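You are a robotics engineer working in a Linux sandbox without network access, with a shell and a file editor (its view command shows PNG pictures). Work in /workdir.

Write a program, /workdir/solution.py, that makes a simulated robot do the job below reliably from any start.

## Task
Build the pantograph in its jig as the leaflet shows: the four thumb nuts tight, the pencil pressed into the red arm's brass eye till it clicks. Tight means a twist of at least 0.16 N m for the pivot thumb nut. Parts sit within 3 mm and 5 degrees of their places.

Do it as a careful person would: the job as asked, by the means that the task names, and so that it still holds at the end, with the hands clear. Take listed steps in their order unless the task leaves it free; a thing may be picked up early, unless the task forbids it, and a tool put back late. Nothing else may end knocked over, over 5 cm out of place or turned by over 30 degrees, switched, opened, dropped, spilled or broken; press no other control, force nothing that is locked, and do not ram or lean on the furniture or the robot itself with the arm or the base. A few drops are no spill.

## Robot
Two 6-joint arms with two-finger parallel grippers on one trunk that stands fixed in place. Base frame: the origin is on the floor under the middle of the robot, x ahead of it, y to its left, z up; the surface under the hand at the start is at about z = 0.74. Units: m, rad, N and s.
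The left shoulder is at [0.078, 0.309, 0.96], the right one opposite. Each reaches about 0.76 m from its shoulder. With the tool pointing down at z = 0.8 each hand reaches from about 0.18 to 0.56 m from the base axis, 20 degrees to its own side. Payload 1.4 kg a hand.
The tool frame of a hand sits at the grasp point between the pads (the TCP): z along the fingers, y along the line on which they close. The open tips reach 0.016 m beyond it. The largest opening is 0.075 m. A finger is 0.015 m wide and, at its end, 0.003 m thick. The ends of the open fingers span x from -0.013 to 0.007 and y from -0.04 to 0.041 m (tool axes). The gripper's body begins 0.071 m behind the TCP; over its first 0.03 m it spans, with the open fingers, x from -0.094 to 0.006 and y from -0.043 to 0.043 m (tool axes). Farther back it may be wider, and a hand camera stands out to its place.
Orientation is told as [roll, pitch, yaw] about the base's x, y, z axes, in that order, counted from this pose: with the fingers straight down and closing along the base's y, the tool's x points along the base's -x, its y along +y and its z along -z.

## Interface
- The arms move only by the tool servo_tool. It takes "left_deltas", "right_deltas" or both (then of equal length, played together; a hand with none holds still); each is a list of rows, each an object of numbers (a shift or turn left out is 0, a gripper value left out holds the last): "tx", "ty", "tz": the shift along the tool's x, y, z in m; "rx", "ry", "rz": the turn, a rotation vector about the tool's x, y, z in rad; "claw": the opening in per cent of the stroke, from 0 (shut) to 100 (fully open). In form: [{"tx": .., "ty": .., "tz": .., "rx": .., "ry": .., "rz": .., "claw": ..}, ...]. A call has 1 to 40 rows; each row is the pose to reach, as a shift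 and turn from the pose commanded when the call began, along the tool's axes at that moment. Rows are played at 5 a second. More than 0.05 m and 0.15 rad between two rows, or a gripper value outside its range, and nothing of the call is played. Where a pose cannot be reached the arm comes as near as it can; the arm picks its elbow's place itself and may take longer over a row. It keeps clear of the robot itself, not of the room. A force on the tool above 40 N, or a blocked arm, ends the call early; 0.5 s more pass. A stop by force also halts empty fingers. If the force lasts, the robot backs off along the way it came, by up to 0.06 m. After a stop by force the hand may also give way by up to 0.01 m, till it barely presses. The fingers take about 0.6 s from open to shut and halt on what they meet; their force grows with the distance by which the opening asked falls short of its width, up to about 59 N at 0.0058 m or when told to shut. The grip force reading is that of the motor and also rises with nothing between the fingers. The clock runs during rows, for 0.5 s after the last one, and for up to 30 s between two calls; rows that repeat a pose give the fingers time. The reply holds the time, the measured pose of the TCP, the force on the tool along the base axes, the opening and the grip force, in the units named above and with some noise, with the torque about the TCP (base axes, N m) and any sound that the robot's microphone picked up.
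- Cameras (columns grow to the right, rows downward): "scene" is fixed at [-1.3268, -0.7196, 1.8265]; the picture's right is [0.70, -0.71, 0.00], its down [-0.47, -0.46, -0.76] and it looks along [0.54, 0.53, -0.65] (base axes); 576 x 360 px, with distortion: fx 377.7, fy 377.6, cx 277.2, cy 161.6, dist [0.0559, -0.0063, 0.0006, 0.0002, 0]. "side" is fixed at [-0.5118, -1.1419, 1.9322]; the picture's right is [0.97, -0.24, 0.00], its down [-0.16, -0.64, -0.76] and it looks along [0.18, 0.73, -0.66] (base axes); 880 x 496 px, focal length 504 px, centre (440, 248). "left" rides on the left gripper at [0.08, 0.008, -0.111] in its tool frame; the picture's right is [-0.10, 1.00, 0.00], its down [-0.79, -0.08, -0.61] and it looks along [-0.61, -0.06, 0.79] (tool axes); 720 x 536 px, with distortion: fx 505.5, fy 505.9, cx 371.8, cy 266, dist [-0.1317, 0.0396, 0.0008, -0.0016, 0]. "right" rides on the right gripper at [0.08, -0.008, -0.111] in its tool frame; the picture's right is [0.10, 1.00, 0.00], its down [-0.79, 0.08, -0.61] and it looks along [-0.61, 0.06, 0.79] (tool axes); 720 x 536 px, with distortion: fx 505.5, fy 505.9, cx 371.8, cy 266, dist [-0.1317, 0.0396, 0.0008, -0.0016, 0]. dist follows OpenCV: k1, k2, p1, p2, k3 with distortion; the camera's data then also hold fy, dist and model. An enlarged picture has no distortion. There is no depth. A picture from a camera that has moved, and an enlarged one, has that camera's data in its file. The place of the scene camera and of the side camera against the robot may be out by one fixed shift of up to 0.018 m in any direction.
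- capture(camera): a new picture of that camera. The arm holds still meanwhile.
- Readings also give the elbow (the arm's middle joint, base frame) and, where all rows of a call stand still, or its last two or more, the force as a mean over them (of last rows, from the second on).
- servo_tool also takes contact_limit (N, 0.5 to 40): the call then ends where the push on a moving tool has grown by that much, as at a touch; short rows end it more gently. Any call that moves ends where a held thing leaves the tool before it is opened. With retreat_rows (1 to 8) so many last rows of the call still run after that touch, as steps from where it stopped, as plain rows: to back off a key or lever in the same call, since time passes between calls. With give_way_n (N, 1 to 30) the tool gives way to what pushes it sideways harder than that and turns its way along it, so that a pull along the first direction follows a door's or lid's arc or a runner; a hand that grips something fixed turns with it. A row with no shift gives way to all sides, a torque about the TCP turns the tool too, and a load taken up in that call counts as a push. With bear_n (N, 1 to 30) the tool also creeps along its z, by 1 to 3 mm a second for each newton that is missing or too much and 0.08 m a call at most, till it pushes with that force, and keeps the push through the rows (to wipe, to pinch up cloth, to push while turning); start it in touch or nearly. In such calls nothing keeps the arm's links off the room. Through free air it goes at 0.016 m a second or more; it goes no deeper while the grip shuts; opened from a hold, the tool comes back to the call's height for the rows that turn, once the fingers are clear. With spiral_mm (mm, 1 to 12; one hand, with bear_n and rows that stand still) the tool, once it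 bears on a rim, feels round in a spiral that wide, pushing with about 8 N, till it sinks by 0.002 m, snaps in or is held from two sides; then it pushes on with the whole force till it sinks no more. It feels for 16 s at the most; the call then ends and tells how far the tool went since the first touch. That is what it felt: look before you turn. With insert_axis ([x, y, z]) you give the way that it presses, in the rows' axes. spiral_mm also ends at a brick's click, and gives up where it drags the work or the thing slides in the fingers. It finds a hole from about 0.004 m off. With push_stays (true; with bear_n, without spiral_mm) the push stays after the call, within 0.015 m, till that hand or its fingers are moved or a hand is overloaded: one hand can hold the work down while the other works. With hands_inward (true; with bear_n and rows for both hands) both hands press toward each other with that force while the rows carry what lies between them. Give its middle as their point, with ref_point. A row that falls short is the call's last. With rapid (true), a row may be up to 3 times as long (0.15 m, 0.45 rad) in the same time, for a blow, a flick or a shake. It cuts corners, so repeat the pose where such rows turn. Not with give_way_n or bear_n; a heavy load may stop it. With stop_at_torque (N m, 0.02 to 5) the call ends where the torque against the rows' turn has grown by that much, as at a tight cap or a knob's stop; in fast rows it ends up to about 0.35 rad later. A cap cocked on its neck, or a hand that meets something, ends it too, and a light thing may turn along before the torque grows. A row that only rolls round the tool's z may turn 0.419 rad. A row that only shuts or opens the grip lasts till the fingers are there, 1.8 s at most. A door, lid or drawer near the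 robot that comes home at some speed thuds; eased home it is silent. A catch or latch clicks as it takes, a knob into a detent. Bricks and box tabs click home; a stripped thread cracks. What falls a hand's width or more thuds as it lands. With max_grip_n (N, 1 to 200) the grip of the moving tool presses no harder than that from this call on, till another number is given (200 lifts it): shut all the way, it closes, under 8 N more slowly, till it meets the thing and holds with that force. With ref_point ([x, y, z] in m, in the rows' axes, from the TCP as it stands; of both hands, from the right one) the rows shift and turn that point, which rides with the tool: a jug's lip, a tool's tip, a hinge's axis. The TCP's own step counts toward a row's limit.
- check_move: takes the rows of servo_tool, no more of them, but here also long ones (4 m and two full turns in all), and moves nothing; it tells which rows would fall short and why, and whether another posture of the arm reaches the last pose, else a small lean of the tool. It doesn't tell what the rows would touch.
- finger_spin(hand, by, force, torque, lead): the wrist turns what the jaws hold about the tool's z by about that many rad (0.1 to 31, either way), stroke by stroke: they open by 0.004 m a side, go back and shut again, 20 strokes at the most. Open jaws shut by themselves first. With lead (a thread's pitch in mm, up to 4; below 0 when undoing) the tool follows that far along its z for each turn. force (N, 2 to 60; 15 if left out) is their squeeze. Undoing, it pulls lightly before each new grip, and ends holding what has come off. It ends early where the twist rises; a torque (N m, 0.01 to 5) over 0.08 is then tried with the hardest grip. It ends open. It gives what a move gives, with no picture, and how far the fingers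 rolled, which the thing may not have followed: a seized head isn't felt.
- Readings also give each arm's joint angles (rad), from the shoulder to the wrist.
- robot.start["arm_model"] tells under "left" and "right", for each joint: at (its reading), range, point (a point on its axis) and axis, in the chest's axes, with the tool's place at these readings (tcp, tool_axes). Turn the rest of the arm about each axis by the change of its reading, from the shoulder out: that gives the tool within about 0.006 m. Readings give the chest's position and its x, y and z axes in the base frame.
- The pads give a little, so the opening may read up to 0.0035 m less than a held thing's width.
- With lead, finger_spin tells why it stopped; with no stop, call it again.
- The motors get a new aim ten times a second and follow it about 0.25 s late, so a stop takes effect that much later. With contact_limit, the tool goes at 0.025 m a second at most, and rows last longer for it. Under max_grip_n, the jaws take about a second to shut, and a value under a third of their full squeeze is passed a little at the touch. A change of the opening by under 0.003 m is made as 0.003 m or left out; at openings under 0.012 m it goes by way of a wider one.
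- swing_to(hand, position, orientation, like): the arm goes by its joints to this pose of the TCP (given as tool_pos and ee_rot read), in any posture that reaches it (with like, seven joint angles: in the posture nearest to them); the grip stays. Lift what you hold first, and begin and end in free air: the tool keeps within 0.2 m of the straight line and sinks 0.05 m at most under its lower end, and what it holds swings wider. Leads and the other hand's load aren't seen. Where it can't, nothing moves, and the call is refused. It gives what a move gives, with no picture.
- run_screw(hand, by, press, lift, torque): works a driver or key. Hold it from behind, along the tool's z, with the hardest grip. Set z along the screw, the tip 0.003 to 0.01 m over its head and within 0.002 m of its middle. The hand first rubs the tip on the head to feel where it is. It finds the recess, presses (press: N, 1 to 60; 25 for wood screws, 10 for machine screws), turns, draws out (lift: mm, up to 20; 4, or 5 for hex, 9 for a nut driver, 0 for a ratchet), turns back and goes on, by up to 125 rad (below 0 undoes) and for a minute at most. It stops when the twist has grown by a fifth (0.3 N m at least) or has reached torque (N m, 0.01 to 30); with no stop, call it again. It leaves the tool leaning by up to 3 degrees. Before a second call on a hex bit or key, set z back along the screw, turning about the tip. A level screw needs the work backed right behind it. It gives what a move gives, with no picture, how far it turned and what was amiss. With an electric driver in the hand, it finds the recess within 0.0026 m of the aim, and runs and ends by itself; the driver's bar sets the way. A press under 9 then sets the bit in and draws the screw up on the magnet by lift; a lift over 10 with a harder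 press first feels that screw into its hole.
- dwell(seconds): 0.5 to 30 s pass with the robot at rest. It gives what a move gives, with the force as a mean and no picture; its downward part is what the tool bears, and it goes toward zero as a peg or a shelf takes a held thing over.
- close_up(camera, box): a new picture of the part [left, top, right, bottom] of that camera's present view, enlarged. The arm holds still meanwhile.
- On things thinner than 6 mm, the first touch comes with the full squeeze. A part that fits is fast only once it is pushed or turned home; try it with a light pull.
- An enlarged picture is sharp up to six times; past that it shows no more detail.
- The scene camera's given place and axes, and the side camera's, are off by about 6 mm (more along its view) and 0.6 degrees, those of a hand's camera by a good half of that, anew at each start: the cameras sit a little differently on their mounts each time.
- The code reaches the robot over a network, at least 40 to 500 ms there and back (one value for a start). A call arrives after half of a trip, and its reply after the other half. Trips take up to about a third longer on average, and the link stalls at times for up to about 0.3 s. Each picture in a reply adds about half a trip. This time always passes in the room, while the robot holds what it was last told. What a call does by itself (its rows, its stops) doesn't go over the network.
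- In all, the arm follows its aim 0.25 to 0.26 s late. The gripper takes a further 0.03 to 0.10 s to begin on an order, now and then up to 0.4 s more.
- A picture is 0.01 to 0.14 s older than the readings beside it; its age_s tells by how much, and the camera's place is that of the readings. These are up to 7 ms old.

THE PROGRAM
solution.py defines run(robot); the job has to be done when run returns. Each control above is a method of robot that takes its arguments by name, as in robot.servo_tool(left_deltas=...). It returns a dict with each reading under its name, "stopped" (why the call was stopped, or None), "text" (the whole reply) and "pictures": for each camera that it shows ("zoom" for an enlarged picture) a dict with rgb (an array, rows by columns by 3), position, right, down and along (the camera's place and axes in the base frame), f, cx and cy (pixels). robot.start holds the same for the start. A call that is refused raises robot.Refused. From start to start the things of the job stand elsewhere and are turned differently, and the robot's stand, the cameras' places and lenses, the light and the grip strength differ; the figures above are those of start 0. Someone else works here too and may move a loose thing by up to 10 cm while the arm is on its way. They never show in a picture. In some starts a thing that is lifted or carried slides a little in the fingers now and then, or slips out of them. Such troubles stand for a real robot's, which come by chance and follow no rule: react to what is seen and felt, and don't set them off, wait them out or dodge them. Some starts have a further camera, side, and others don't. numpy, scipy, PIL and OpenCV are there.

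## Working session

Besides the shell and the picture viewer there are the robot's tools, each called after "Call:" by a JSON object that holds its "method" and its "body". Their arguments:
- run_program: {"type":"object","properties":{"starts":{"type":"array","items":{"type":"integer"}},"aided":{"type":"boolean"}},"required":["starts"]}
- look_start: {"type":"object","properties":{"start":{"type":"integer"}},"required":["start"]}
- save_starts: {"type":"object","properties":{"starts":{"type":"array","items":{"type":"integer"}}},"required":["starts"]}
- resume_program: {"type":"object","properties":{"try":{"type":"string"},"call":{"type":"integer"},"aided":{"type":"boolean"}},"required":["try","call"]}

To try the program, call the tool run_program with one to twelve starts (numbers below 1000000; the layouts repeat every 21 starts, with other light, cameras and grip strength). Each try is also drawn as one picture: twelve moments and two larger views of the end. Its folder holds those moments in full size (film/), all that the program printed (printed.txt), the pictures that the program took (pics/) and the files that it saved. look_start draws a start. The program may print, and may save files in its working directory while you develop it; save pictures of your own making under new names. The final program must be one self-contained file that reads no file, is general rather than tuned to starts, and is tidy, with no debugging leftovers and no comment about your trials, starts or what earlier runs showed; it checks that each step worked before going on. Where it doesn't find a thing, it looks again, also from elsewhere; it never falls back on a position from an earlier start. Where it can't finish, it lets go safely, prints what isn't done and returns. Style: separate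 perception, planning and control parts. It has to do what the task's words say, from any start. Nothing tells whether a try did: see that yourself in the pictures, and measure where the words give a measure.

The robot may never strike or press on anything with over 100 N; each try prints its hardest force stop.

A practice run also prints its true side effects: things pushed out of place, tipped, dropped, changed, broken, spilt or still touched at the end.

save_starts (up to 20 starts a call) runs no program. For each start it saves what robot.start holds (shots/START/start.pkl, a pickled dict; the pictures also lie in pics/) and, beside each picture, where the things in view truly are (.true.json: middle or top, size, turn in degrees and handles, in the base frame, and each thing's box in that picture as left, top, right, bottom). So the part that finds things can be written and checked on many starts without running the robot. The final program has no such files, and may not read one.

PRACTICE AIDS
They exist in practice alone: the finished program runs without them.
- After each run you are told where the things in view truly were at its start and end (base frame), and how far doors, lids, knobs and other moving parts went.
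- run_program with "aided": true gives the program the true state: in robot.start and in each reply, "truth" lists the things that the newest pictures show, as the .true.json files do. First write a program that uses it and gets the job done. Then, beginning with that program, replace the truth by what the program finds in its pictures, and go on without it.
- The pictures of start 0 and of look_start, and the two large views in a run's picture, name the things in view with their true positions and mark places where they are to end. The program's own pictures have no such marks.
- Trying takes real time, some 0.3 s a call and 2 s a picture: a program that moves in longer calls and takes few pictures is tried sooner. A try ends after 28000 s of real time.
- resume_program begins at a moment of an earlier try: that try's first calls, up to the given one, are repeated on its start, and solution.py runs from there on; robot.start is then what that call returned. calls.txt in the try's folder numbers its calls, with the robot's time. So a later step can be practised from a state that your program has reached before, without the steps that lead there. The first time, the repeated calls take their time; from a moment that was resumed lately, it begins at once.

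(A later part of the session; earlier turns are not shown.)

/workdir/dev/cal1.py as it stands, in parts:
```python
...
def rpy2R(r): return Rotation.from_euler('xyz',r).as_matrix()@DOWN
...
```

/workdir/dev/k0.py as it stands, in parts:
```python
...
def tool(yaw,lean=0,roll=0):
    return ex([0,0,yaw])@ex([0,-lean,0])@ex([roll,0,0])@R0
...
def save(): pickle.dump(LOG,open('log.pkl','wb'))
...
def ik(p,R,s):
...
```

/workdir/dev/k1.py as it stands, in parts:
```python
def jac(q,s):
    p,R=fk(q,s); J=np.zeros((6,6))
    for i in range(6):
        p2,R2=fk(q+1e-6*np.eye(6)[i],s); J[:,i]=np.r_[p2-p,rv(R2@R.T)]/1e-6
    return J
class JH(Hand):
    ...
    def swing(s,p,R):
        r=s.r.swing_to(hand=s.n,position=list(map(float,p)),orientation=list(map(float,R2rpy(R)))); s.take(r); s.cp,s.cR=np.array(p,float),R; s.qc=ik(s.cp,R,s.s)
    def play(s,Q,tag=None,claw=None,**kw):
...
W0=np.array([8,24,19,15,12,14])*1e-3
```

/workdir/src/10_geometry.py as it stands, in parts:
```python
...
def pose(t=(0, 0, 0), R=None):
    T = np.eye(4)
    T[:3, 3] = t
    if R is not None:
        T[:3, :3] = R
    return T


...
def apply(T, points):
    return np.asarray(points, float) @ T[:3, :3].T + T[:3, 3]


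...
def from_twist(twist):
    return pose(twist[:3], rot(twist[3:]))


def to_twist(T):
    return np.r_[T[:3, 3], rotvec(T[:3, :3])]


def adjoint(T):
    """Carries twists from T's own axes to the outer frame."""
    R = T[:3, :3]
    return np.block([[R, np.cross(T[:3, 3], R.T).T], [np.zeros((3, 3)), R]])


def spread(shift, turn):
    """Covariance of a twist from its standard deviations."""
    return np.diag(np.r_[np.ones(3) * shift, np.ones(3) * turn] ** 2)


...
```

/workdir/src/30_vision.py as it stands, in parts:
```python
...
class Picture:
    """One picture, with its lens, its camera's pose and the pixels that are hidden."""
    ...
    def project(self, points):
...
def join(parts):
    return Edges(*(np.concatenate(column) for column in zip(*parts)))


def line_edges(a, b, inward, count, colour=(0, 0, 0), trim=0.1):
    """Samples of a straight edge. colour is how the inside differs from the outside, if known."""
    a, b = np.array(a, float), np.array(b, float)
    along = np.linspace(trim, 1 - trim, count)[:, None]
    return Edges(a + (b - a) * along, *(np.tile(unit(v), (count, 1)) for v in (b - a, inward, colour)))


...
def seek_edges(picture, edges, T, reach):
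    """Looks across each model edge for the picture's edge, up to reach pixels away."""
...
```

View /workdir/m1.png

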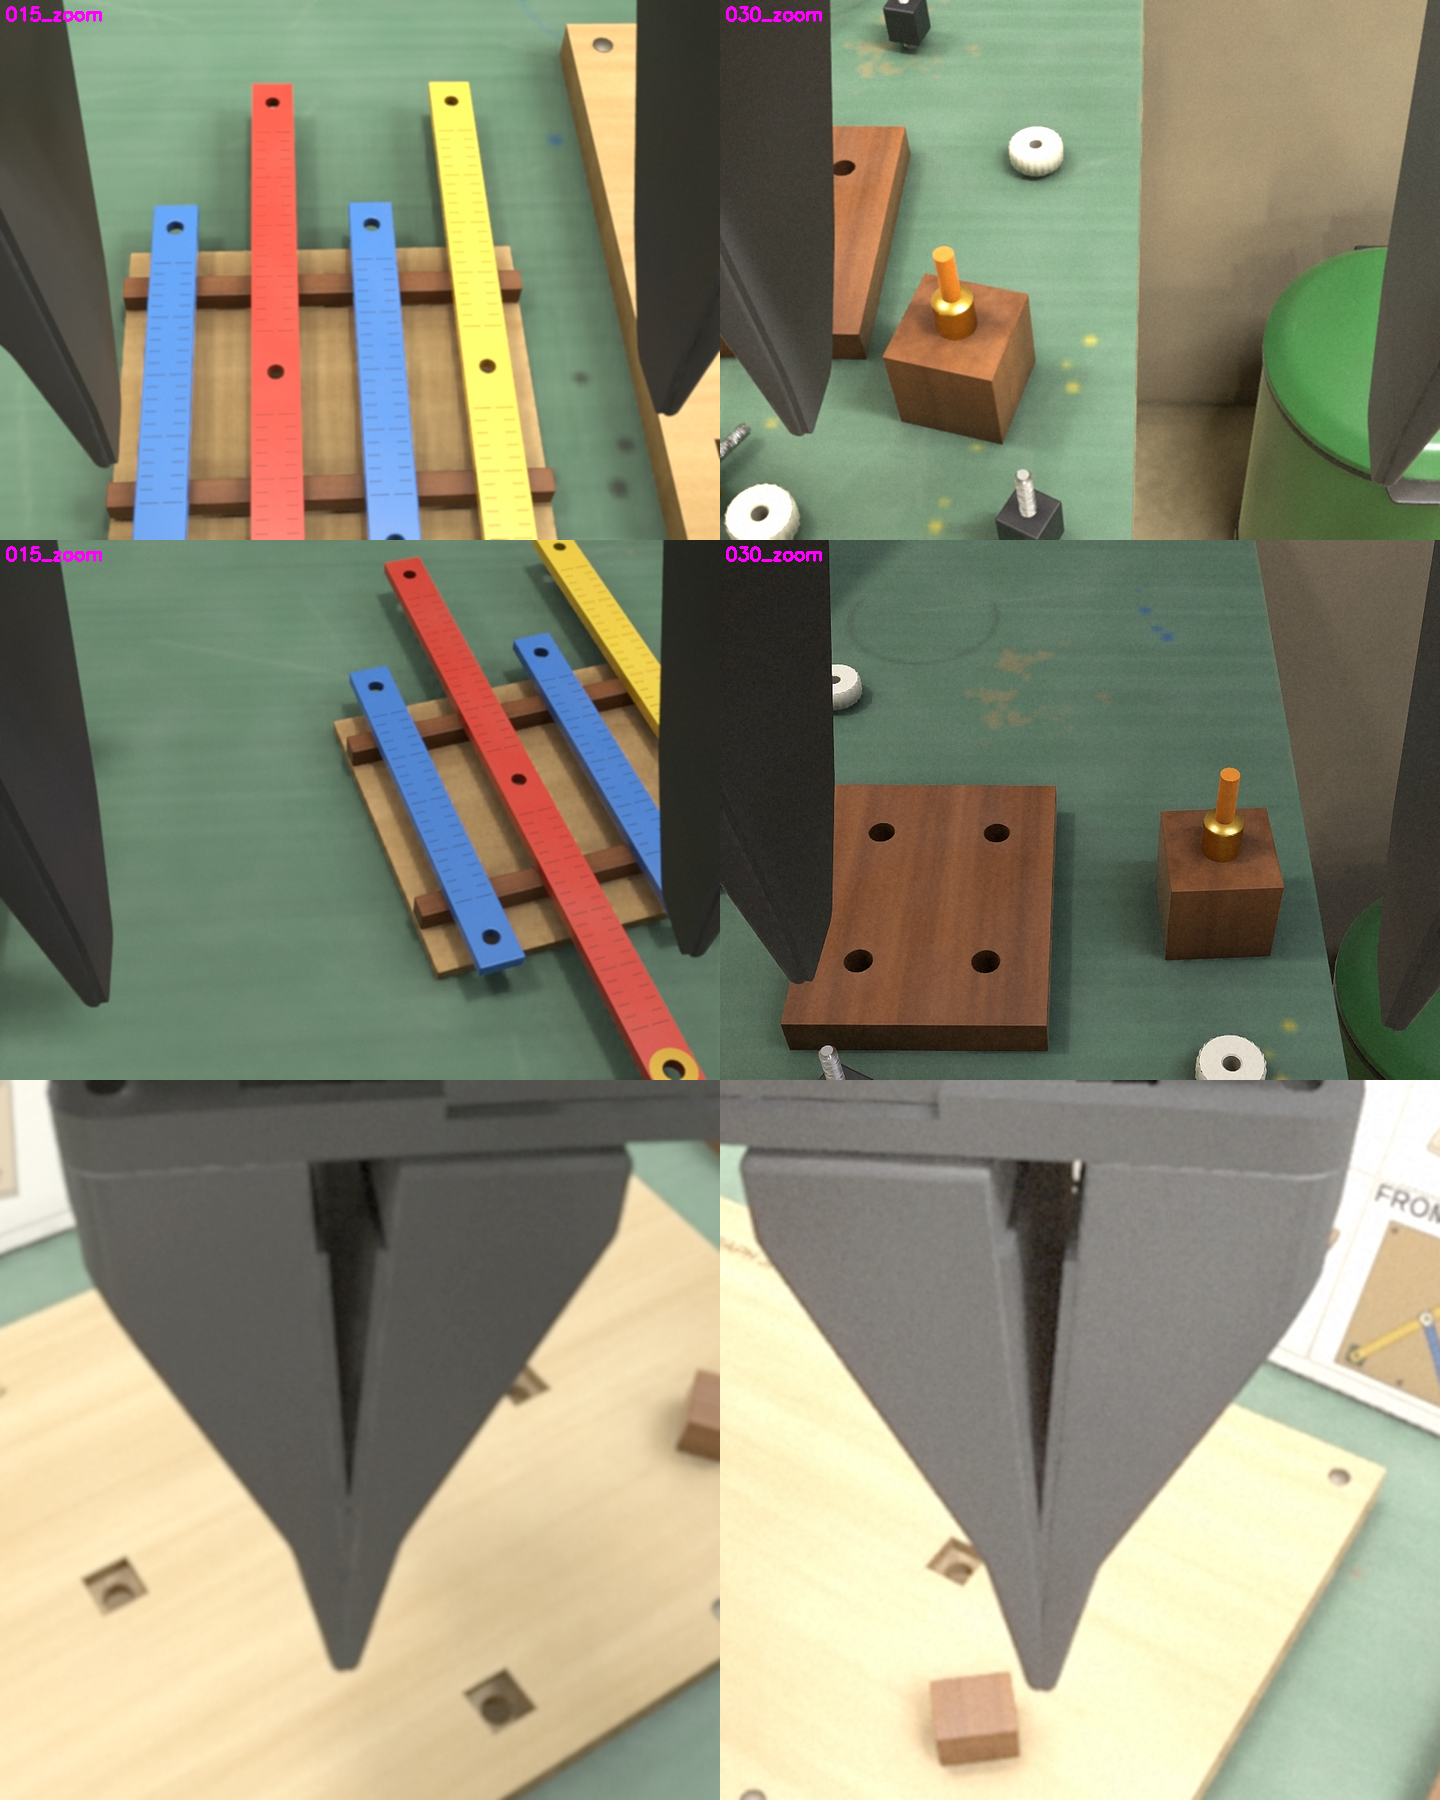

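```bash
cd /workdir; cat dev/k0.py dev/k1.py - > solution.py <<'E'
def run(robot):
    rng=np.random.default_rng(1)
    h=JH(robot,'right'); p0=np.array([.42,-.2,.9]); R=tool(.2,.15)
    h.swing(p0,R); qb=ik(p0,R,1)
    for k in range(4):
        sg=rng.choice([-1,1],6); qt=qb+rng.normal(0,.01,6)
        for rep in range(3):
            a=qt-sg*(W0+.012); b=qt+sg*W0
            mid=(a+h.qc)/2
            h.play([mid,a,a,qt,qt+sg*W0*.6,b,b],('rep',qt,sg))
    for j in range(6):
        for d in(1,-1):
            q=qb.copy(); h.play([(q+h.qc)/2,q,q],('zero',)); q[j]+=d*(W0[j]+.012)*1.5; h.play([q-np.eye(6)[j]*d*.02,q,q],('pre',j,d))
            for i in range(5):
                q=q.copy(); q[j]+=d*.003; h.play([q],('one',j,d))
    # pressing on the table side by side with the jig
    for p,R in((np.array([.42,-.02,.80]),tool(.6,0)),(np.array([.50,.0,.80]),tool(.6,.5))):
        h.swing(p+[0,0,.08],R); h.play([h.qc]*4,('shut',),claw=0)
        for dz in list(np.arange(0,.13,.012)):
            q=ik(p-[0,0,dz],R,1); h.play([(q+h.qc)/2,q,q,q] if dz==0 else [q,q,q],('press',dz))
            if h.last['stopped'] or h.f[2]>22: break
        q=ik(p+[0,0,.08],R,1); h.play([h.qc+(q-h.qc)*t for t in np.linspace(.1,1,10)],('up',))
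    save()
E
cat > dev/f4.py <<'E'
import sys,pickle,glob
sys.path.insert(0,'dev')
from cal1 import *
np.set_printoptions(precision=2,suppress=True,linewidth=170)
sets=[]
for f in ['runs/007_start2/log.pkl']+sorted(glob.glob('runs/008*/log.pkl')):
    L=[e for e in pickle.load(open(f,'rb')) if e['kind']=='pic']
    for hand in('left','right'):
        S=[e for e in L if e['hand']==hand][:10]; P=[]; Ms=[]
        for e in S:
            p=Picture(e['pic']); T=pose(e['r'][hand+'_tool_pos'],rpy2R(e['r'][hand+'_ee_rot'])); Ms.append(inv(T)@p.pose); P.append((p,e['r'][hand+'_opening']))
            if e['box'] is None: p.hidden[425:]=1
        sets.append((f,hand,P,np.median(Ms,0)))
for hand in('left','right'):
    M=np.mean([s[3] for s in sets if s[1]==hand],0); print(hand,M*1000,np.std([s[3] for s in sets if s[1]==hand],0)*1000)
    u,_,vt=np.linalg.svd(M[:3,:3]); M[:3,:3]=u@vt
    for s in sets:
        if s[1]==hand:
            for p,o in s[2]: p.pose=M
V=np.array([[7,2.3,11],[7.7,7,-16],[8,23,-55],[-7,0,14],[-40,2,-25],[7,0,11],[7.7,7,-16]])*1e-3
def fedges(V,o):
    P=[]
    for s in(-1,1):
        W=V*[1,s,1]+[0,s*o/2,0]
        P+=[line_edges(W[0],W[1],(0,-s,0),12,(-1,-1,-1),.08),line_edges(W[6],W[2],(0,-s,0),12,(-1,-1,-1),.12),line_edges(W[0],W[0]-[0,s*.002,0],(0,0,-1),3,(-1,-1,-1),.3)]
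        if o>.05: P.append(line_edges(W[3],W[4],(0,s,0),12,(-1,-1,-1)))
    return join(P)
Ts=[np.eye(4) for s in sets]
for reach in(16,12,8,5,3,2,2):
    obs=[]
    for (f,hand,P,M),T in zip(sets,Ts):
        O=[]
        for p,o in P:
            E=fedges(V,o); pts,px,n,w=seek_edges(p,E,T,reach*p.f[0]/505)
            idx=[int(np.argmin(((E.point-x)**2).sum(1))) for x in pts]; O.append((idx,px,n,w*505/p.f[0]))
        obs.append(O)
    def res(k,V,T):
        return np.concatenate([((px-p.project(apply(T,fedges(V,o).point[idx])))*n).sum(1)*w for (p,o),(idx,px,n,w) in zip(sets[k][2],obs[k])])
    for it in range(2):
        N=V.size+6*len(sets); A=np.zeros((N,N)); b=np.zeros(N); rs=[]
        for k,T in enumerate(Ts):
            r=res(k,V,T); J=np.stack([(r-res(k,V+1e-6*d.reshape(V.shape),T))/1e-6 for d in np.eye(V.size)]+[(r-res(k,V,T@from_twist(1e-6*d)))/1e-6 for d in np.eye(6)],1)
            w=1/(1+(r/(reach/3))**2)**2/(max(.7,reach/5))**2; ix=np.r_[np.arange(V.size),V.size+6*k+np.arange(6)]
            A[np.ix_(ix,ix)]+=J.T@(J*w[:,None]); b[ix]+=J.T@(w*r); rs.append(np.median(abs(r)))
            M=sets[k][2][0][0].pose; Ad=adjoint(M); S=np.linalg.inv(Ad@spread(.003,.005)@Ad.T); ix=ix[V.size:]
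            A[np.ix_(ix,ix)]+=S; b[ix]-=S@to_twist(T)
        A[:V.size,:V.size]+=np.eye(V.size)/.0007**2
        x=np.linalg.solve(A,b); V=V+x[:V.size].reshape(V.shape); Ts=[T@from_twist(x[V.size+6*k:][:6]) for k,T in enumerate(Ts)]
print(V*1000)
for s,T,r in zip(sets,Ts,rs): print(s[0],s[1],to_twist(T)*1000,round(r,2))
E
python dev/f4.py
```

```text
left [[ -97.86 -787.02 -608.78   80.29]
 [ 995.2   -77.74  -59.73    7.9 ]
 [   0.24 -611.85  790.97 -110.63]
 [   0.      0.      0.   1000.  ]] [[1.1  0.68 0.88 0.32]
 [0.11 1.   0.79 0.25]
 [0.67 0.85 0.65 0.27]
 [0.   0.   0.   0.  ]]
right [[  97.4  -787.22 -608.7    80.86]
 [ 995.24   76.99   59.8    -7.9 ]
 [  -0.19 -611.7   791.09 -110.73]
 [   0.      0.      0.   1000.  ]] [[0.97 0.78 0.96 0.72]
 [0.09 1.11 0.73 0.85]
 [0.67 0.93 0.72 0.13]
 [0.   0.   0.   0.  ]]
[[  7.25   1.57  12.77]
 [  7.28   6.78 -16.39]
 [  7.56  23.28 -54.91]
 [ -3.87  -1.66  11.4 ]
 [-38.64   0.51 -25.96]
 [  7.     0.    11.  ]
 [  7.52   7.19 -16.4 ]]
runs/007_start2/log.pkl left [ 1.14  0.18 -3.12  0.53  0.31 -2.04] 0.36
runs/007_start2/log.pkl right [ 2.45 -3.13 -3.72 -0.03 -2.56 -2.3 ] 0.38
runs/008_start0/log.pkl left [ -2.67   2.59   0.65  -8.23 -19.68  27.51] 0.07
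runs/008_start0/log.pkl right [-0.6  -1.97 -2.1  11.84 -6.1  -5.07] 0.25
runs/008_start1/log.pkl left [ 0.7   3.1   1.95 -3.11 -2.43  3.81] 0.12
runs/008_start1/log.pkl right [-1.77  0.13 -3.18 -2.97 -0.47 -8.06] 0.14
runs/008_start10/log.pkl left [-1.02  1.31  0.82 -1.5   2.26  6.51] 0.1
runs/008_start10/log.pkl right [ 6.   -1.38 -3.58  3.02  2.01  0.19] 0.15
runs/008_start3/log.pkl left [-5.46 -1.5   4.2   2.15  1.85 -6.19] 0.17
runs/008_start3/log.pkl right [-0.02  0.68  1.05 -5.27 -0.87 -3.61] 0.19
runs/008_start4/log.pkl left [ 2.12  1.03 -0.94  4.2   0.05 -1.36] 0.14
runs/008_start4/log.pkl right [-1.15 -1.29  3.63  0.73 -2.46  1.32] 0.17
runs/008_start5/log.pkl left [-0.63 -1.89 -3.27  5.95 -0.09  5.89] 0.12
runs/008_start5/log.pkl right [ 2.21 -0.13 -1.05 -0.48  5.35 -8.01] 0.14
runs/008_start6/log.pkl left [-4.63  0.92  2.54 -3.44  3.76  3.8 ] 0.11
runs/008_start6/log.pkl right [-1.66 -3.63  2.49 -0.37  7.07  2.09] 0.1
runs/008_start7/log.pkl left [-1.38  0.66 -1.12 -1.23 -3.27 -3.81] 0.13
runs/008_start7/log.pkl right [3.12 0.52 1.69 3.26 7.19 1.7 ] 0.13
runs/008_start8/log.pkl left [-1.5   3.38  6.85  4.63  0.68  6.93] 0.12
runs/008_start8/log.pkl right [ 1.12  1.1   0.37 -3.95 -0.34  1.79] 0.12
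runs/008_start9/log.pkl left [ 2.04 -1.32 -1.25  4.52  1.59  2.59] 0.14
runs/008_start9/log.pkl right [ 2.49 -1.65 -2.6   3.73  6.36 -0.52] 0.0
```

Call:
{"method": "run_program", "body": {"starts": [2,8]}}

```text
start 2: the program ran to its end; ended at 160 s after 121 calls; force stops 0; side effects: none; picture: runs/010_start2/film.png
truly, at the start (base frame, m): pivot post middle [0.759, -0.074, 0.767], turned -139.0 degrees; tracer post middle [0.423, -0.196, 0.749], turned 96.0 degrees; pivot post middle [0.65, -0.066, 0.767], turned -115.0 degrees; pivot post middle [0.592, -0.122, 0.767], turned 155.0 degrees; anchor block middle [0.4, -0.285, 0.763], turned -13.0 degrees; anchor arm middle [0.466, 0.417, 0.759], turned 156.0 degrees; link arm middle [0.482, 0.453, 0.759], turned 156.0 degrees; pencil arm middle [0.498, 0.49, 0.759], turned 156.0 degrees; link arm middle [0.514, 0.527, 0.759], turned 156.0 degrees; pivot thumb nut middle [0.335, 0.046, 0.747], turned -175.0 degrees; pivot thumb nut middle [0.676, -0.265, 0.747], turned -5.0 degrees; pivot thumb nut middle [0.351, -0.163, 0.747], turned 162.0 degrees; pivot thumb nut middle [0.341, -0.044, 0.747], turned -148.0 degrees; pantograph pencil middle [0.494, -0.315, 0.783], turned -65.0 degrees; pencil stand middle [0.494, -0.315, 0.762], turned -65.0 degrees; arm rest middle [0.49, 0.472, 0.748], turned -114.0 degrees
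truly, at the end (base frame, m): pivot post middle [0.759, -0.074, 0.767], turned -139.0 degrees; tracer post middle [0.423, -0.196, 0.749], turned 96.0 degrees; pivot post middle [0.65, -0.066, 0.767], turned -115.0 degrees; pivot post middle [0.592, -0.122, 0.767], turned 155.0 degrees; anchor block middle [0.4, -0.285, 0.763], turned -13.0 degrees; anchor arm middle [0.466, 0.417, 0.759], turned 156.0 degrees; link arm middle [0.482, 0.453, 0.759], turned 156.0 degrees; pencil arm middle [0.498, 0.49, 0.759], turned 156.0 degrees; link arm middle [0.514, 0.527, 0.759], turned 156.0 degrees; pivot thumb nut middle [0.335, 0.046, 0.747], turned -175.0 degrees; pivot thumb nut middle [0.676, -0.265, 0.747], turned -5.0 degrees; pivot thumb nut middle [0.351, -0.163, 0.747], turned 162.0 degrees; pivot thumb nut middle [0.341, -0.044, 0.747], turned -148.0 degrees; pantograph pencil middle [0.494, -0.315, 0.783], turned -65.0 degrees; post holder middle [0.565, -0.205, 0.749], turned -90.0 degrees; pencil stand middle [0.494, -0.315, 0.762], turned -65.0 degrees

start 8: the program ran to its end; ended at 136 s after 121 calls; force stops 0; side effects: none; picture: runs/010_start8/film.png
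truly, at the start (base frame, m): pivot post middle [0.394, -0.133, 0.767], turned 61.0 degrees; tracer post middle [0.482, -0.271, 0.749], turned 35.0 degrees; pivot post middle [0.444, -0.238, 0.767], turned -90.0 degrees; pivot post middle [0.751, 0.095, 0.767], turned -173.0 degrees; anchor block middle [0.376, -0.014, 0.763], turned -18.0 degrees; anchor arm middle [0.472, 0.417, 0.759], turned 156.0 degrees; link arm middle [0.488, 0.454, 0.759], turned 156.0 degrees; pencil arm middle [0.505, 0.49, 0.759], turned 156.0 degrees; link arm middle [0.521, 0.526, 0.759], turned 156.0 degrees; pivot thumb nut middle [0.714, -0.108, 0.747], turned -71.0 degrees; pivot thumb nut middle [0.752, -0.304, 0.747], turned -10.0 degrees; pivot thumb nut middle [0.402, -0.204, 0.747], turned 68.0 degrees; pantograph pencil middle [0.6, -0.309, 0.783], turned -94.0 degrees; arm rest middle [0.497, 0.472, 0.748], turned -114.0 degrees; pencil stand middle [0.6, -0.309, 0.762], turned -94.0 degrees
truly, at the end (base frame, m): pivot post middle [0.394, -0.133, 0.767], turned 61.0 degrees; tracer post middle [0.482, -0.271, 0.749], turned 35.0 degrees; pivot post middle [0.444, -0.238, 0.767], turned -90.0 degrees; pivot post middle [0.751, 0.095, 0.767], turned -173.0 degrees; anchor block middle [0.376, -0.014, 0.763], turned -18.0 degrees; anchor arm middle [0.472, 0.417, 0.759], turned 156.0 degrees; link arm middle [0.488, 0.454, 0.759], turned 156.0 degrees; pencil arm middle [0.505, 0.49, 0.759], turned 156.0 degrees; link arm middle [0.521, 0.526, 0.759], turned 156.0 degrees; pivot thumb nut middle [0.714, -0.108, 0.747], turned -71.0 degrees; pivot thumb nut middle [0.752, -0.304, 0.747], turned -10.0 degrees; pivot thumb nut middle [0.402, -0.204, 0.747], turned 68.0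 degrees; pantograph pencil middle [0.6, -0.309, 0.783], turned -94.0 degrees; post holder middle [0.615, -0.205, 0.749], turned -90.0 degrees; pencil stand middle [0.6, -0.309, 0.762], turned -94.0 degrees; arm rest middle [0.497, 0.472, 0.748], turned -114.0 degrees
```

```bash
cd /workdir; cat > dev/an3.py <<'E'
import sys,pickle
exec(open('dev/k0.py').read()+open('dev/k1.py').read())
np.set_printoptions(precision=1,suppress=True,linewidth=190)
for st in(2,8):
    L=pickle.load(open(f'runs/010_start{st}/log.pkl','rb'))
    print('start',st); line=''
    for e in L:
        t=e['tag']
        if t[0]=='rep':
            d=e['q']-t[1]; print('rep',t[2],d*1e3,(jac(e['q'],1)@d)*1e3)
        if t[0]=='pre': print(line); line=f'J{t[1]+1} {t[2]:+d} lag {(e["Q"][-1]-e["q"])[t[1]]*1e3:.1f} steps'
        if t[0]=='one': line+=' %.1f(%.1f)'%((e['q']-e['q0'])[t[1]]*1e3,abs(np.delete(e['q']-e['q0'],t[1])).max()*1e3)
        if t[0]=='press':
            if line: print(line); line=''
            r=e['r']; F=np.r_[r['right_mean force'],r['right_ft_torque']]; print('%.0f'%(t[1]*1e3),np.array(r['right_tool_pos'])*1e3,np.array(r['right_ee_rot'])*1e3,(e['Q'][-1]-e['q'])*1e3,F[:3],F[3:]*10,np.round(jac(e['q'],1).T@F,2).tolist())
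E
python dev/an3.py
```

```text
start 2
rep [-1  1  1  1 -1 -1] [-1.5  2.  16.6  5.1 -0.2 -2.7] [-6.1 -2.2 -4.4 -6.  22.9  1.2]
rep [-1  1  1  1 -1 -1] [-1.   7.9 -3.3 10.9  3.  -0.5] [-1.9 -1.4 -1.8 -6.8 14.1 -0.9]
rep [-1  1  1  1 -1 -1] [-1.1  7.8 -0.2  4.4  0.1 -2.5] [-1.4 -0.9 -2.6 -3.4 11.6  1.4]
rep [-1 -1  1  1  1  1] [ 2.1 -1.4 14.6 -7.4  3.4  1.9] [-2.5 -0.4 -3.  -4.5  4.8 -0.3]
rep [-1 -1  1  1  1  1] [0.1 5.3 6.7 4.3 2.  0.4] [-3.2 -1.2 -3.4 -6.  15.2 -0.6]
rep [-1 -1  1  1  1  1] [0.1 5.5 6.9 4.2 2.  2. ] [-3.3 -1.1 -3.5 -5.9 15.6 -2.1]
rep [ 1 -1  1 -1 -1  1] [-0.3  5.5  1.4  1.7 -1.2 -0.2] [-1.2 -0.2 -2.3 -1.1  8.6  0.1]
rep [ 1 -1  1 -1 -1  1] [-0.2  5.4  1.8  0.6 -2.2  1.4] [-1.1  0.1 -2.3  0.3  8.2 -1.2]
rep [ 1 -1  1 -1 -1  1] [ 2.2  8.6 -6.6  8.8 -2.7  5.6] [-1.1  1.3 -1.4  0.5 11.4 -3. ]
rep [ 1 -1  1 -1 -1  1] [5.9 5.7 1.9 3.8 0.9 6.5] [-2.4  1.8 -2.4 -3.1 10.8 -0.7]
rep [ 1 -1  1 -1 -1  1] [-0.6 -5.  11.1 -3.7 -1.5 -3.7] [-2.  -0.7 -0.9  0.3  2.7  3.3]
rep [ 1 -1  1 -1 -1  1] [ 1.1  1.9  4.2 -4.  -1.9  3.6] [-0.6  0.8 -1.7  1.8  2.6 -2.2]

J1 +1 lag 6.4 steps 0.8(0.5) 3.4(0.9) 5.6(1.6) 1.9(1.1) 4.7(1.5)
J1 -1 lag -3.9 steps 0.0(0.0) -0.8(0.6) -2.9(0.3) -3.6(0.5) -3.7(0.6)
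J2 +1 lag 18.3 steps 0.4(1.2) 3.3(1.4) 3.2(0.7) 4.9(0.9) 1.3(0.3)
J2 -1 lag -23.0 steps -1.2(1.8) 0.2(1.4) -0.6(3.1) -0.2(0.3) -2.8(0.4)
J3 +1 lag 10.6 steps 1.1(0.6) 1.3(4.6) 1.0(0.8) 12.0(0.8) 0.2(0.1)
J3 -1 lag -24.3 steps -4.6(1.0) -3.9(1.0) -4.1(0.4) -1.2(0.8) -5.6(1.0)
J4 +1 lag 15.8 steps 6.6(1.2) -0.5(1.2) 9.5(1.8) -0.7(1.9) 7.5(1.8)
J4 -1 lag -17.4 steps -7.2(0.7) 1.5(1.6) -2.6(0.6) 0.1(0.8) -13.3(1.7)
J5 +1 lag 18.5 steps 8.0(1.5) 1.5(1.2) 5.5(0.8) 5.0(1.3) -0.3(1.2)
J5 -1 lag -15.2 steps -1.4(0.2) -8.8(1.2) -1.6(0.8) 0.0(0.2) -0.1(0.5)
J6 +1 lag 11.7 steps 2.0(0.2) 1.3(0.6) 5.4(1.9) 0.1(1.0) 3.0(0.8)
J6 -1 lag -12.2 steps -1.7(0.7) -3.4(1.2) -2.1(0.8) -5.1(0.4) -2.0(0.3)
0 [412.5 -25.6 800.4] [ -3.  28. 615.] [ -2.4  12.3 -27.7 -13.2  -2.1  12.2] [-1.9 -1.3  0.4] [-0.6  0.  -0.1] [0.06, 0.22, 0.62, 0.61, 0.02, 0.01]
12 [419.8 -19.7 798.1] [ -2.  -7. 614.] [ -2.6  21.4   0.3 -14.7  -2.2  11.5] [-3.5 -2.6  0.6] [-0.1  0.   0.4] [0.1, 0.44, 1.14, 1.08, -0.01, -0.04]
24 [424.3 -16.7 791. ] [ -2. -28. 614.] [ -2.1  28.2  10.8 -11.3  -2.8  11.8] [-0.4 -0.3  1.2] [0.  0.5 0.1] [0.0, -0.42, -0.07, 0.2, -0.03, -0.01]
36 [423.8 -16.3 777. ] [ -1. -25. 614.] [ -3.   23.7  10.7 -10.1  -2.1  10.8] [0.6 0.9 2. ] [-0.4  0.2  0.3] [0.18, -1.02, -0.67, -0.13, -0.04, -0.01]
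48 [423.6 -16.2 776.8] [ -2. -24. 613.] [ -3.3  43.2  20.8 -40.3  -2.4  10.1] [-0.2 -0.   7.3] [-0.4  0.2  0.1] [0.06, -3.15, -1.41, 0.36, -0.01, -0.01]
60 [423.3 -16.5 776.6] [ -2. -24. 613.] [ -3.2  67.5  21.9 -65.2  -2.4  10.2] [ 1.   0.8 12.3] [-0.1  0.3  0.1] [-0.0, -5.64, -2.89, 0.2, -0.03, -0.01]
72 [423.3 -16.2 776.5] [ -2. -24. 613.] [ -4.   89.1  28.3 -93.6  -2.6   9.8] [-1.7 -0.9 14.8] [-0.4 -0.1  0.4] [0.18, -6.18, -2.46, 1.05, -0.04, -0.03]
84 [423.7 -16.6 776.4] [ -2. -24. 613.] [  -3.1  112.5   30.7 -119.5   -2.8   10.3] [-3.6 -2.5 18.7] [-0.1  0.2  0.5] [0.19, -7.42, -2.5, 1.79, -0.08, -0.05]
96 [423.6 -16.7 776.3] [ -2. -24. 613.] [  -3.1  138.6   27.9 -143.2   -2.8   10.4] [-5.2 -3.7 23.4] [ 0.  -0.5  0. ] [0.13, -9.18, -2.92, 2.4, -0.05, -0.0]
0 [497.9   4.  808.5] [  14. -504.  588.] [ -5.3  15.2   6.5 -17.3   5.9 -14.4] [0.2 0.1 1. ] [0.1 0.7 0.2] [0.01, -0.49, -0.35, -0.09, -0.05, 0.01]
12 [502.2   7.  805. ] [  14. -524.  588.] [ -5.4  24.3  19.8 -20.6   5.7 -14.3] [0.2 0.1 1.6] [ 0.1  0.5 -0.4] [-0.09, -0.84, -0.55, -0.15, 0.0, 0.05]
24 [502.2   6.1 790.9] [  14. -520.  588.] [ -4.1  21.9  16.6 -18.5   6.  -14.7] [0.1 0.5 1.3] [ 0.1  0.5 -0.2] [0.16, -0.71, -0.49, -0.15, -0.08, 0.05]
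36 [502.6   6.4 779.9] [  14. -522.  586.] [ -4.   24.4  16.1 -18.9   5.6 -15.6] [0.1 0.6 1.4] [ 0.5  0.4 -0.1] [0.23, -0.79, -0.58, -0.22, -0.13, 0.06]
48 [502.5   6.6 765.6] [  14. -518.  588.] [ -4.4  19.1  16.9 -17.3   6.  -14.9] [0.2 0.7 1.4] [0.2 0.8 0.1] [0.23, -0.76, -0.55, -0.18, -0.13, 0.04]
60 [503.8   7.5 763.8] [  14. -527.  588.] [ -4.8  40.3  18.4 -32.2   5.6 -14.9] [-1.9 -1.2  6.6] [0.  0.2 0.2] [0.09, -2.98, -1.22, -0.01, -0.05, -0.0]
72 [503.8   7.4 763.6] [  14. -527.  588.] [ -4.3  67.5  17.9 -58.5   5.9 -14.8] [-3.8 -2.4 10.7] [0.  0.4 0.1] [0.11, -4.67, -1.68, 0.17, -0.07, 0.01]
84 [504.    7.4 763.4] [  14. -527.  587.] [ -4.1  95.2  16.9 -85.    5.7 -15.2] [-7.7 -5.7 15.8] [ 0.5  0.3 -0.3] [-0.2, -6.32, -1.47, 0.88, -0.01, 0.04]
96 [504.2   7.8 763.1] [  14. -527.  587.] [  -4.4  122.6   15.5 -110.7    5.7  -15.3] [-12.7  -8.6  21.7] [ 0.8 -0.2 -0.3] [0.04, -8.36, -1.34, 1.66, -0.09, 0.06]
start 8
rep [-1  1  1  1 -1 -1] [ 0.7  2.3 13.6  2.2 -0.3  1.4] [-4.8 -0.9 -3.9 -4.1 17.6 -0.6]
rep [-1  1  1  1 -1 -1] [-2.8 -0.1 14.7 -3.4 -0.1 -4.3] [-3.2 -2.1 -3.4 -3.2 10.8  1.5]
rep [-1  1  1  1 -1 -1] [-4.3  5.6  8.3  0.9 -3.5 -4.1] [-2.7 -1.9 -3.9 -0.8 15.1  0.2]
rep [-1 -1  1  1  1  1] [-2.   4.8  7.5 -4.4  1.4 -2. ] [-1.2 -1.4 -3.5 -3.6  7.3 -0.1]
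rep [-1 -1  1  1  1  1] [-3.7  5.3  9.  -3.1 -0.2  0.5] [-1.8 -1.9 -4.  -2.6 10.8 -4.2]
rep [-1 -1  1  1  1  1] [1.1 6.5 0.1 0.8 2.  1.9] [-0.6 -0.  -2.3 -3.6  6.7 -1. ]
rep [ 1 -1  1 -1 -1  1] [ 1.9  9.6  4.2 -0.9  2.1  0.5] [-1.8 -0.1 -4.4 -5.4 11.9  1.2]
rep [ 1 -1  1 -1 -1  1] [ 0.5  6.8  8.6 -0.1  0.2 -2.2] [-3.  -0.8 -4.4 -4.5 14.6  2.6]
rep [ 1 -1  1 -1 -1  1] [ 4.1 -3.7 13.9 -2.3 -1.9  4.5] [-3.9  1.1 -2.   0.4  8.3 -0.1]
rep [ 1 -1  1 -1 -1  1] [ 0.2  7.5 -5.2  5.5 -1.2  2.1] [-0.4  0.3 -1.4 -0.6  7.9 -1.8]
rep [ 1 -1  1 -1 -1  1] [ 1.7  7.2  8.5 -3.3 -1.4 -0.1] [-2.4  0.2 -4.6 -2.  12.3  2. ]
rep [ 1 -1  1 -1 -1  1] [ 3.9  7.5 10.2 -6.5  2.5  6. ] [-2.3  0.7 -5.1 -4.6 10.1 -2.3]

J1 +1 lag 1.3 steps 0.3(0.4) 0.2(0.8) 2.4(0.5) 3.6(0.4) 2.4(0.4)
J1 -1 lag 0.6 steps -0.2(0.2) -0.9(0.5) 0.2(0.9) -0.4(0.5) -0.4(0.2)
J2 +1 lag 23.3 steps 5.0(0.4) 0.0(0.0) 4.0(1.2) 0.3(0.3) 3.8(0.6)
J2 -1 lag -25.7 steps -0.2(0.1) -0.0(1.6) -5.5(0.7) -0.2(1.2) -3.3(1.2)
J3 +1 lag 14.9 steps 0.2(0.7) 7.2(0.6) 1.1(1.2) 1.9(0.5) 5.6(0.9)
J3 -1 lag -13.9 steps 0.4(0.8) -1.7(1.1) -2.5(0.9) -3.4(0.6) -1.8(0.3)
J4 +1 lag 13.9 steps 6.5(1.0) -0.3(3.4) 5.3(0.7) 0.3(0.8) 3.3(0.3)
J4 -1 lag -23.5 steps -2.1(0.8) -7.4(1.0) -8.2(0.7) -0.2(0.2) -0.9(2.5)
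J5 +1 lag 13.5 steps 1.1(0.6) 6.1(0.4) 2.5(0.2) -0.1(0.5) -0.0(0.3)
J5 -1 lag -14.6 steps -1.1(0.6) -3.8(0.9) -3.2(0.8) -4.0(0.6) -2.2(0.5)
J6 +1 lag 13.3 steps 0.6(0.9) 4.4(3.0) 2.8(1.3) 3.1(1.9) 1.2(0.4)
J6 -1 lag -13.8 steps -3.5(1.2) -3.3(1.4) -0.9(0.7) -3.9(1.0) 0.0(0.2)
0 [420.3 -15.6 811. ] [  2. -18. 616.] [ -7.4  19.4   9.6 -11.1   1.5   8.6] [0.3 0.5 0.7] [-0.1  0.3  0.3] [0.14, -0.36, -0.27, -0.08, -0.05, -0.02]
12 [421.6 -14.2 803.3] [  3. -28. 616.] [-7.8 30.9  6.6 -9.1  1.9  8.4] [0.4 0.3 1.4] [-0.1  0.2  0.5] [0.06, -0.66, -0.41, -0.05, -0.01, -0.05]
24 [422.7 -13.4 790.8] [  3. -28. 616.] [ -7.9  24.1  18.  -14.2   1.7   7.4] [ 0.4 -0.   1.5] [-0.1  0.2  0.2] [-0.1, -0.68, -0.38, 0.0, 0.04, -0.03]
36 [422.  -14.  777.9] [  3. -23. 615.] [ -7.7  22.8  16.4 -16.7   1.8   7. ] [0.3 0.7 3.3] [0.  0.1 0.2] [0.21, -1.59, -0.88, -0.02, -0.08, 0.0]
48 [422.  -13.6 777.4] [  3. -23. 615.] [ -8.2  41.3  26.9 -45.2   2.    6.7] [2.7 3.2 8.8] [-0.4 -0.3  0.6] [0.45, -4.62, -3.04, -0.64, -0.12, -0.01]
60 [422.  -13.6 776.4] [  3. -23. 615.] [ -8.2  61.1  33.5 -71.7   2.    6.7] [ 2.3  3.  13.1] [ 0.  -0.1  0.3] [0.47, -6.47, -3.82, -0.38, -0.19, 0.02]
72 [421.7 -13.5 775.8] [  3. -23. 615.] [ -9.   83.5  35.7 -96.7   1.7   5.4] [ 0.9  1.5 16. ] [-0.2 -0.3  0.3] [0.32, -7.37, -3.8, 0.2, -0.11, 0.0]
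84 [421.7 -13.3 775. ] [  3. -23. 615.] [  -9.3  106.9   36.1 -120.5    1.7    5.2] [-1.   0.1 18.7] [ 0.1 -0.3  0.3] [0.36, -8.16, -3.66, 0.87, -0.16, 0.0]
96 [421.6 -13.2 774.1] [  3. -23. 615.] [  -9.5  131.3   33.4 -142.3    1.8    5.1] [-3.1 -1.3 22.4] [ 0.2 -0.8  0.5] [0.46, -9.36, -3.7, 1.57, -0.17, -0.02]
0 [500.6   2.1 807. ] [   2. -508.  594.] [-2.9 11.1  6.7 -9.9 -3.1 -8.1] [-0.2  0.6  1.3] [-0.7  0.7 -0.3] [0.32, -0.59, -0.36, -0.04, -0.08, 0.05]
12 [503.3   3.7 801.3] [   2. -518.  593.] [ -2.8  17.2  19.1 -18.4  -3.6  -8.5] [ 0.  -0.1  1.8] [-0.3  0.2 -0.2] [-0.05, -0.9, -0.52, -0.11, 0.03, 0.01]
24 [505.7   5.9 792.2] [   2. -527.  593.] [ -3.5  18.3  26.2 -17.3  -3.7  -8.8] [0.3 0.7 1.9] [-0.2  0.4 -0.2] [0.21, -1.06, -0.78, -0.27, -0.07, 0.04]
36 [509.1   8.4 784.6] [   2. -543.  593.] [ -3.8  23.3  30.2 -10.5  -3.9  -9.9] [0.6 0.  2.4] [ 0.   0.7 -0.6] [-0.24, -1.28, -0.86, -0.26, 0.05, 0.06]
48 [510.    9.1 782.6] [   2. -546.  593.] [ -3.9  43.7  34.4 -31.   -3.9  -9.9] [-1.6 -0.2  8.1] [-0.8  1.  -0.5] [0.34, -3.85, -1.91, -0.24, -0.09, 0.07]
60 [509.4   9.1 781.7] [   2. -546.  593.] [ -4.4  67.9  37.1 -58.8  -3.9 -10.2] [-2.3 -1.6 13.8] [-1.   1.5 -0.4] [-0.02, -6.58, -3.23, -0.39, 0.01, 0.04]
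72 [509.7   9.3 780.8] [   2. -546.  593.] [ -4.7  92.8  38.1 -84.4  -4.2 -10.2] [-4.9 -2.9 17.1] [-1.1  2.1 -0.4] [0.14, -7.72, -3.22, 0.04, -0.06, 0.06]
84 [509.6   9.4 779.8] [   2. -546.  593.] [  -4.9  118.8   36.4 -108.7   -4.2  -10.3] [-9.1 -5.5 21.5] [-1.5  2.4 -0.4] [0.27, -9.12, -2.9, 0.82, -0.08, 0.06]
96 [509.4   9.5 778.5] [   2. -546.  593.] [  -5.2  145.3   32.8 -132.1   -4.2  -10.5] [-13.2  -8.1  26.8] [-1.9  2.2 -0.7] [0.39, -11.0, -2.88, 1.49, -0.07, 0.07]
```

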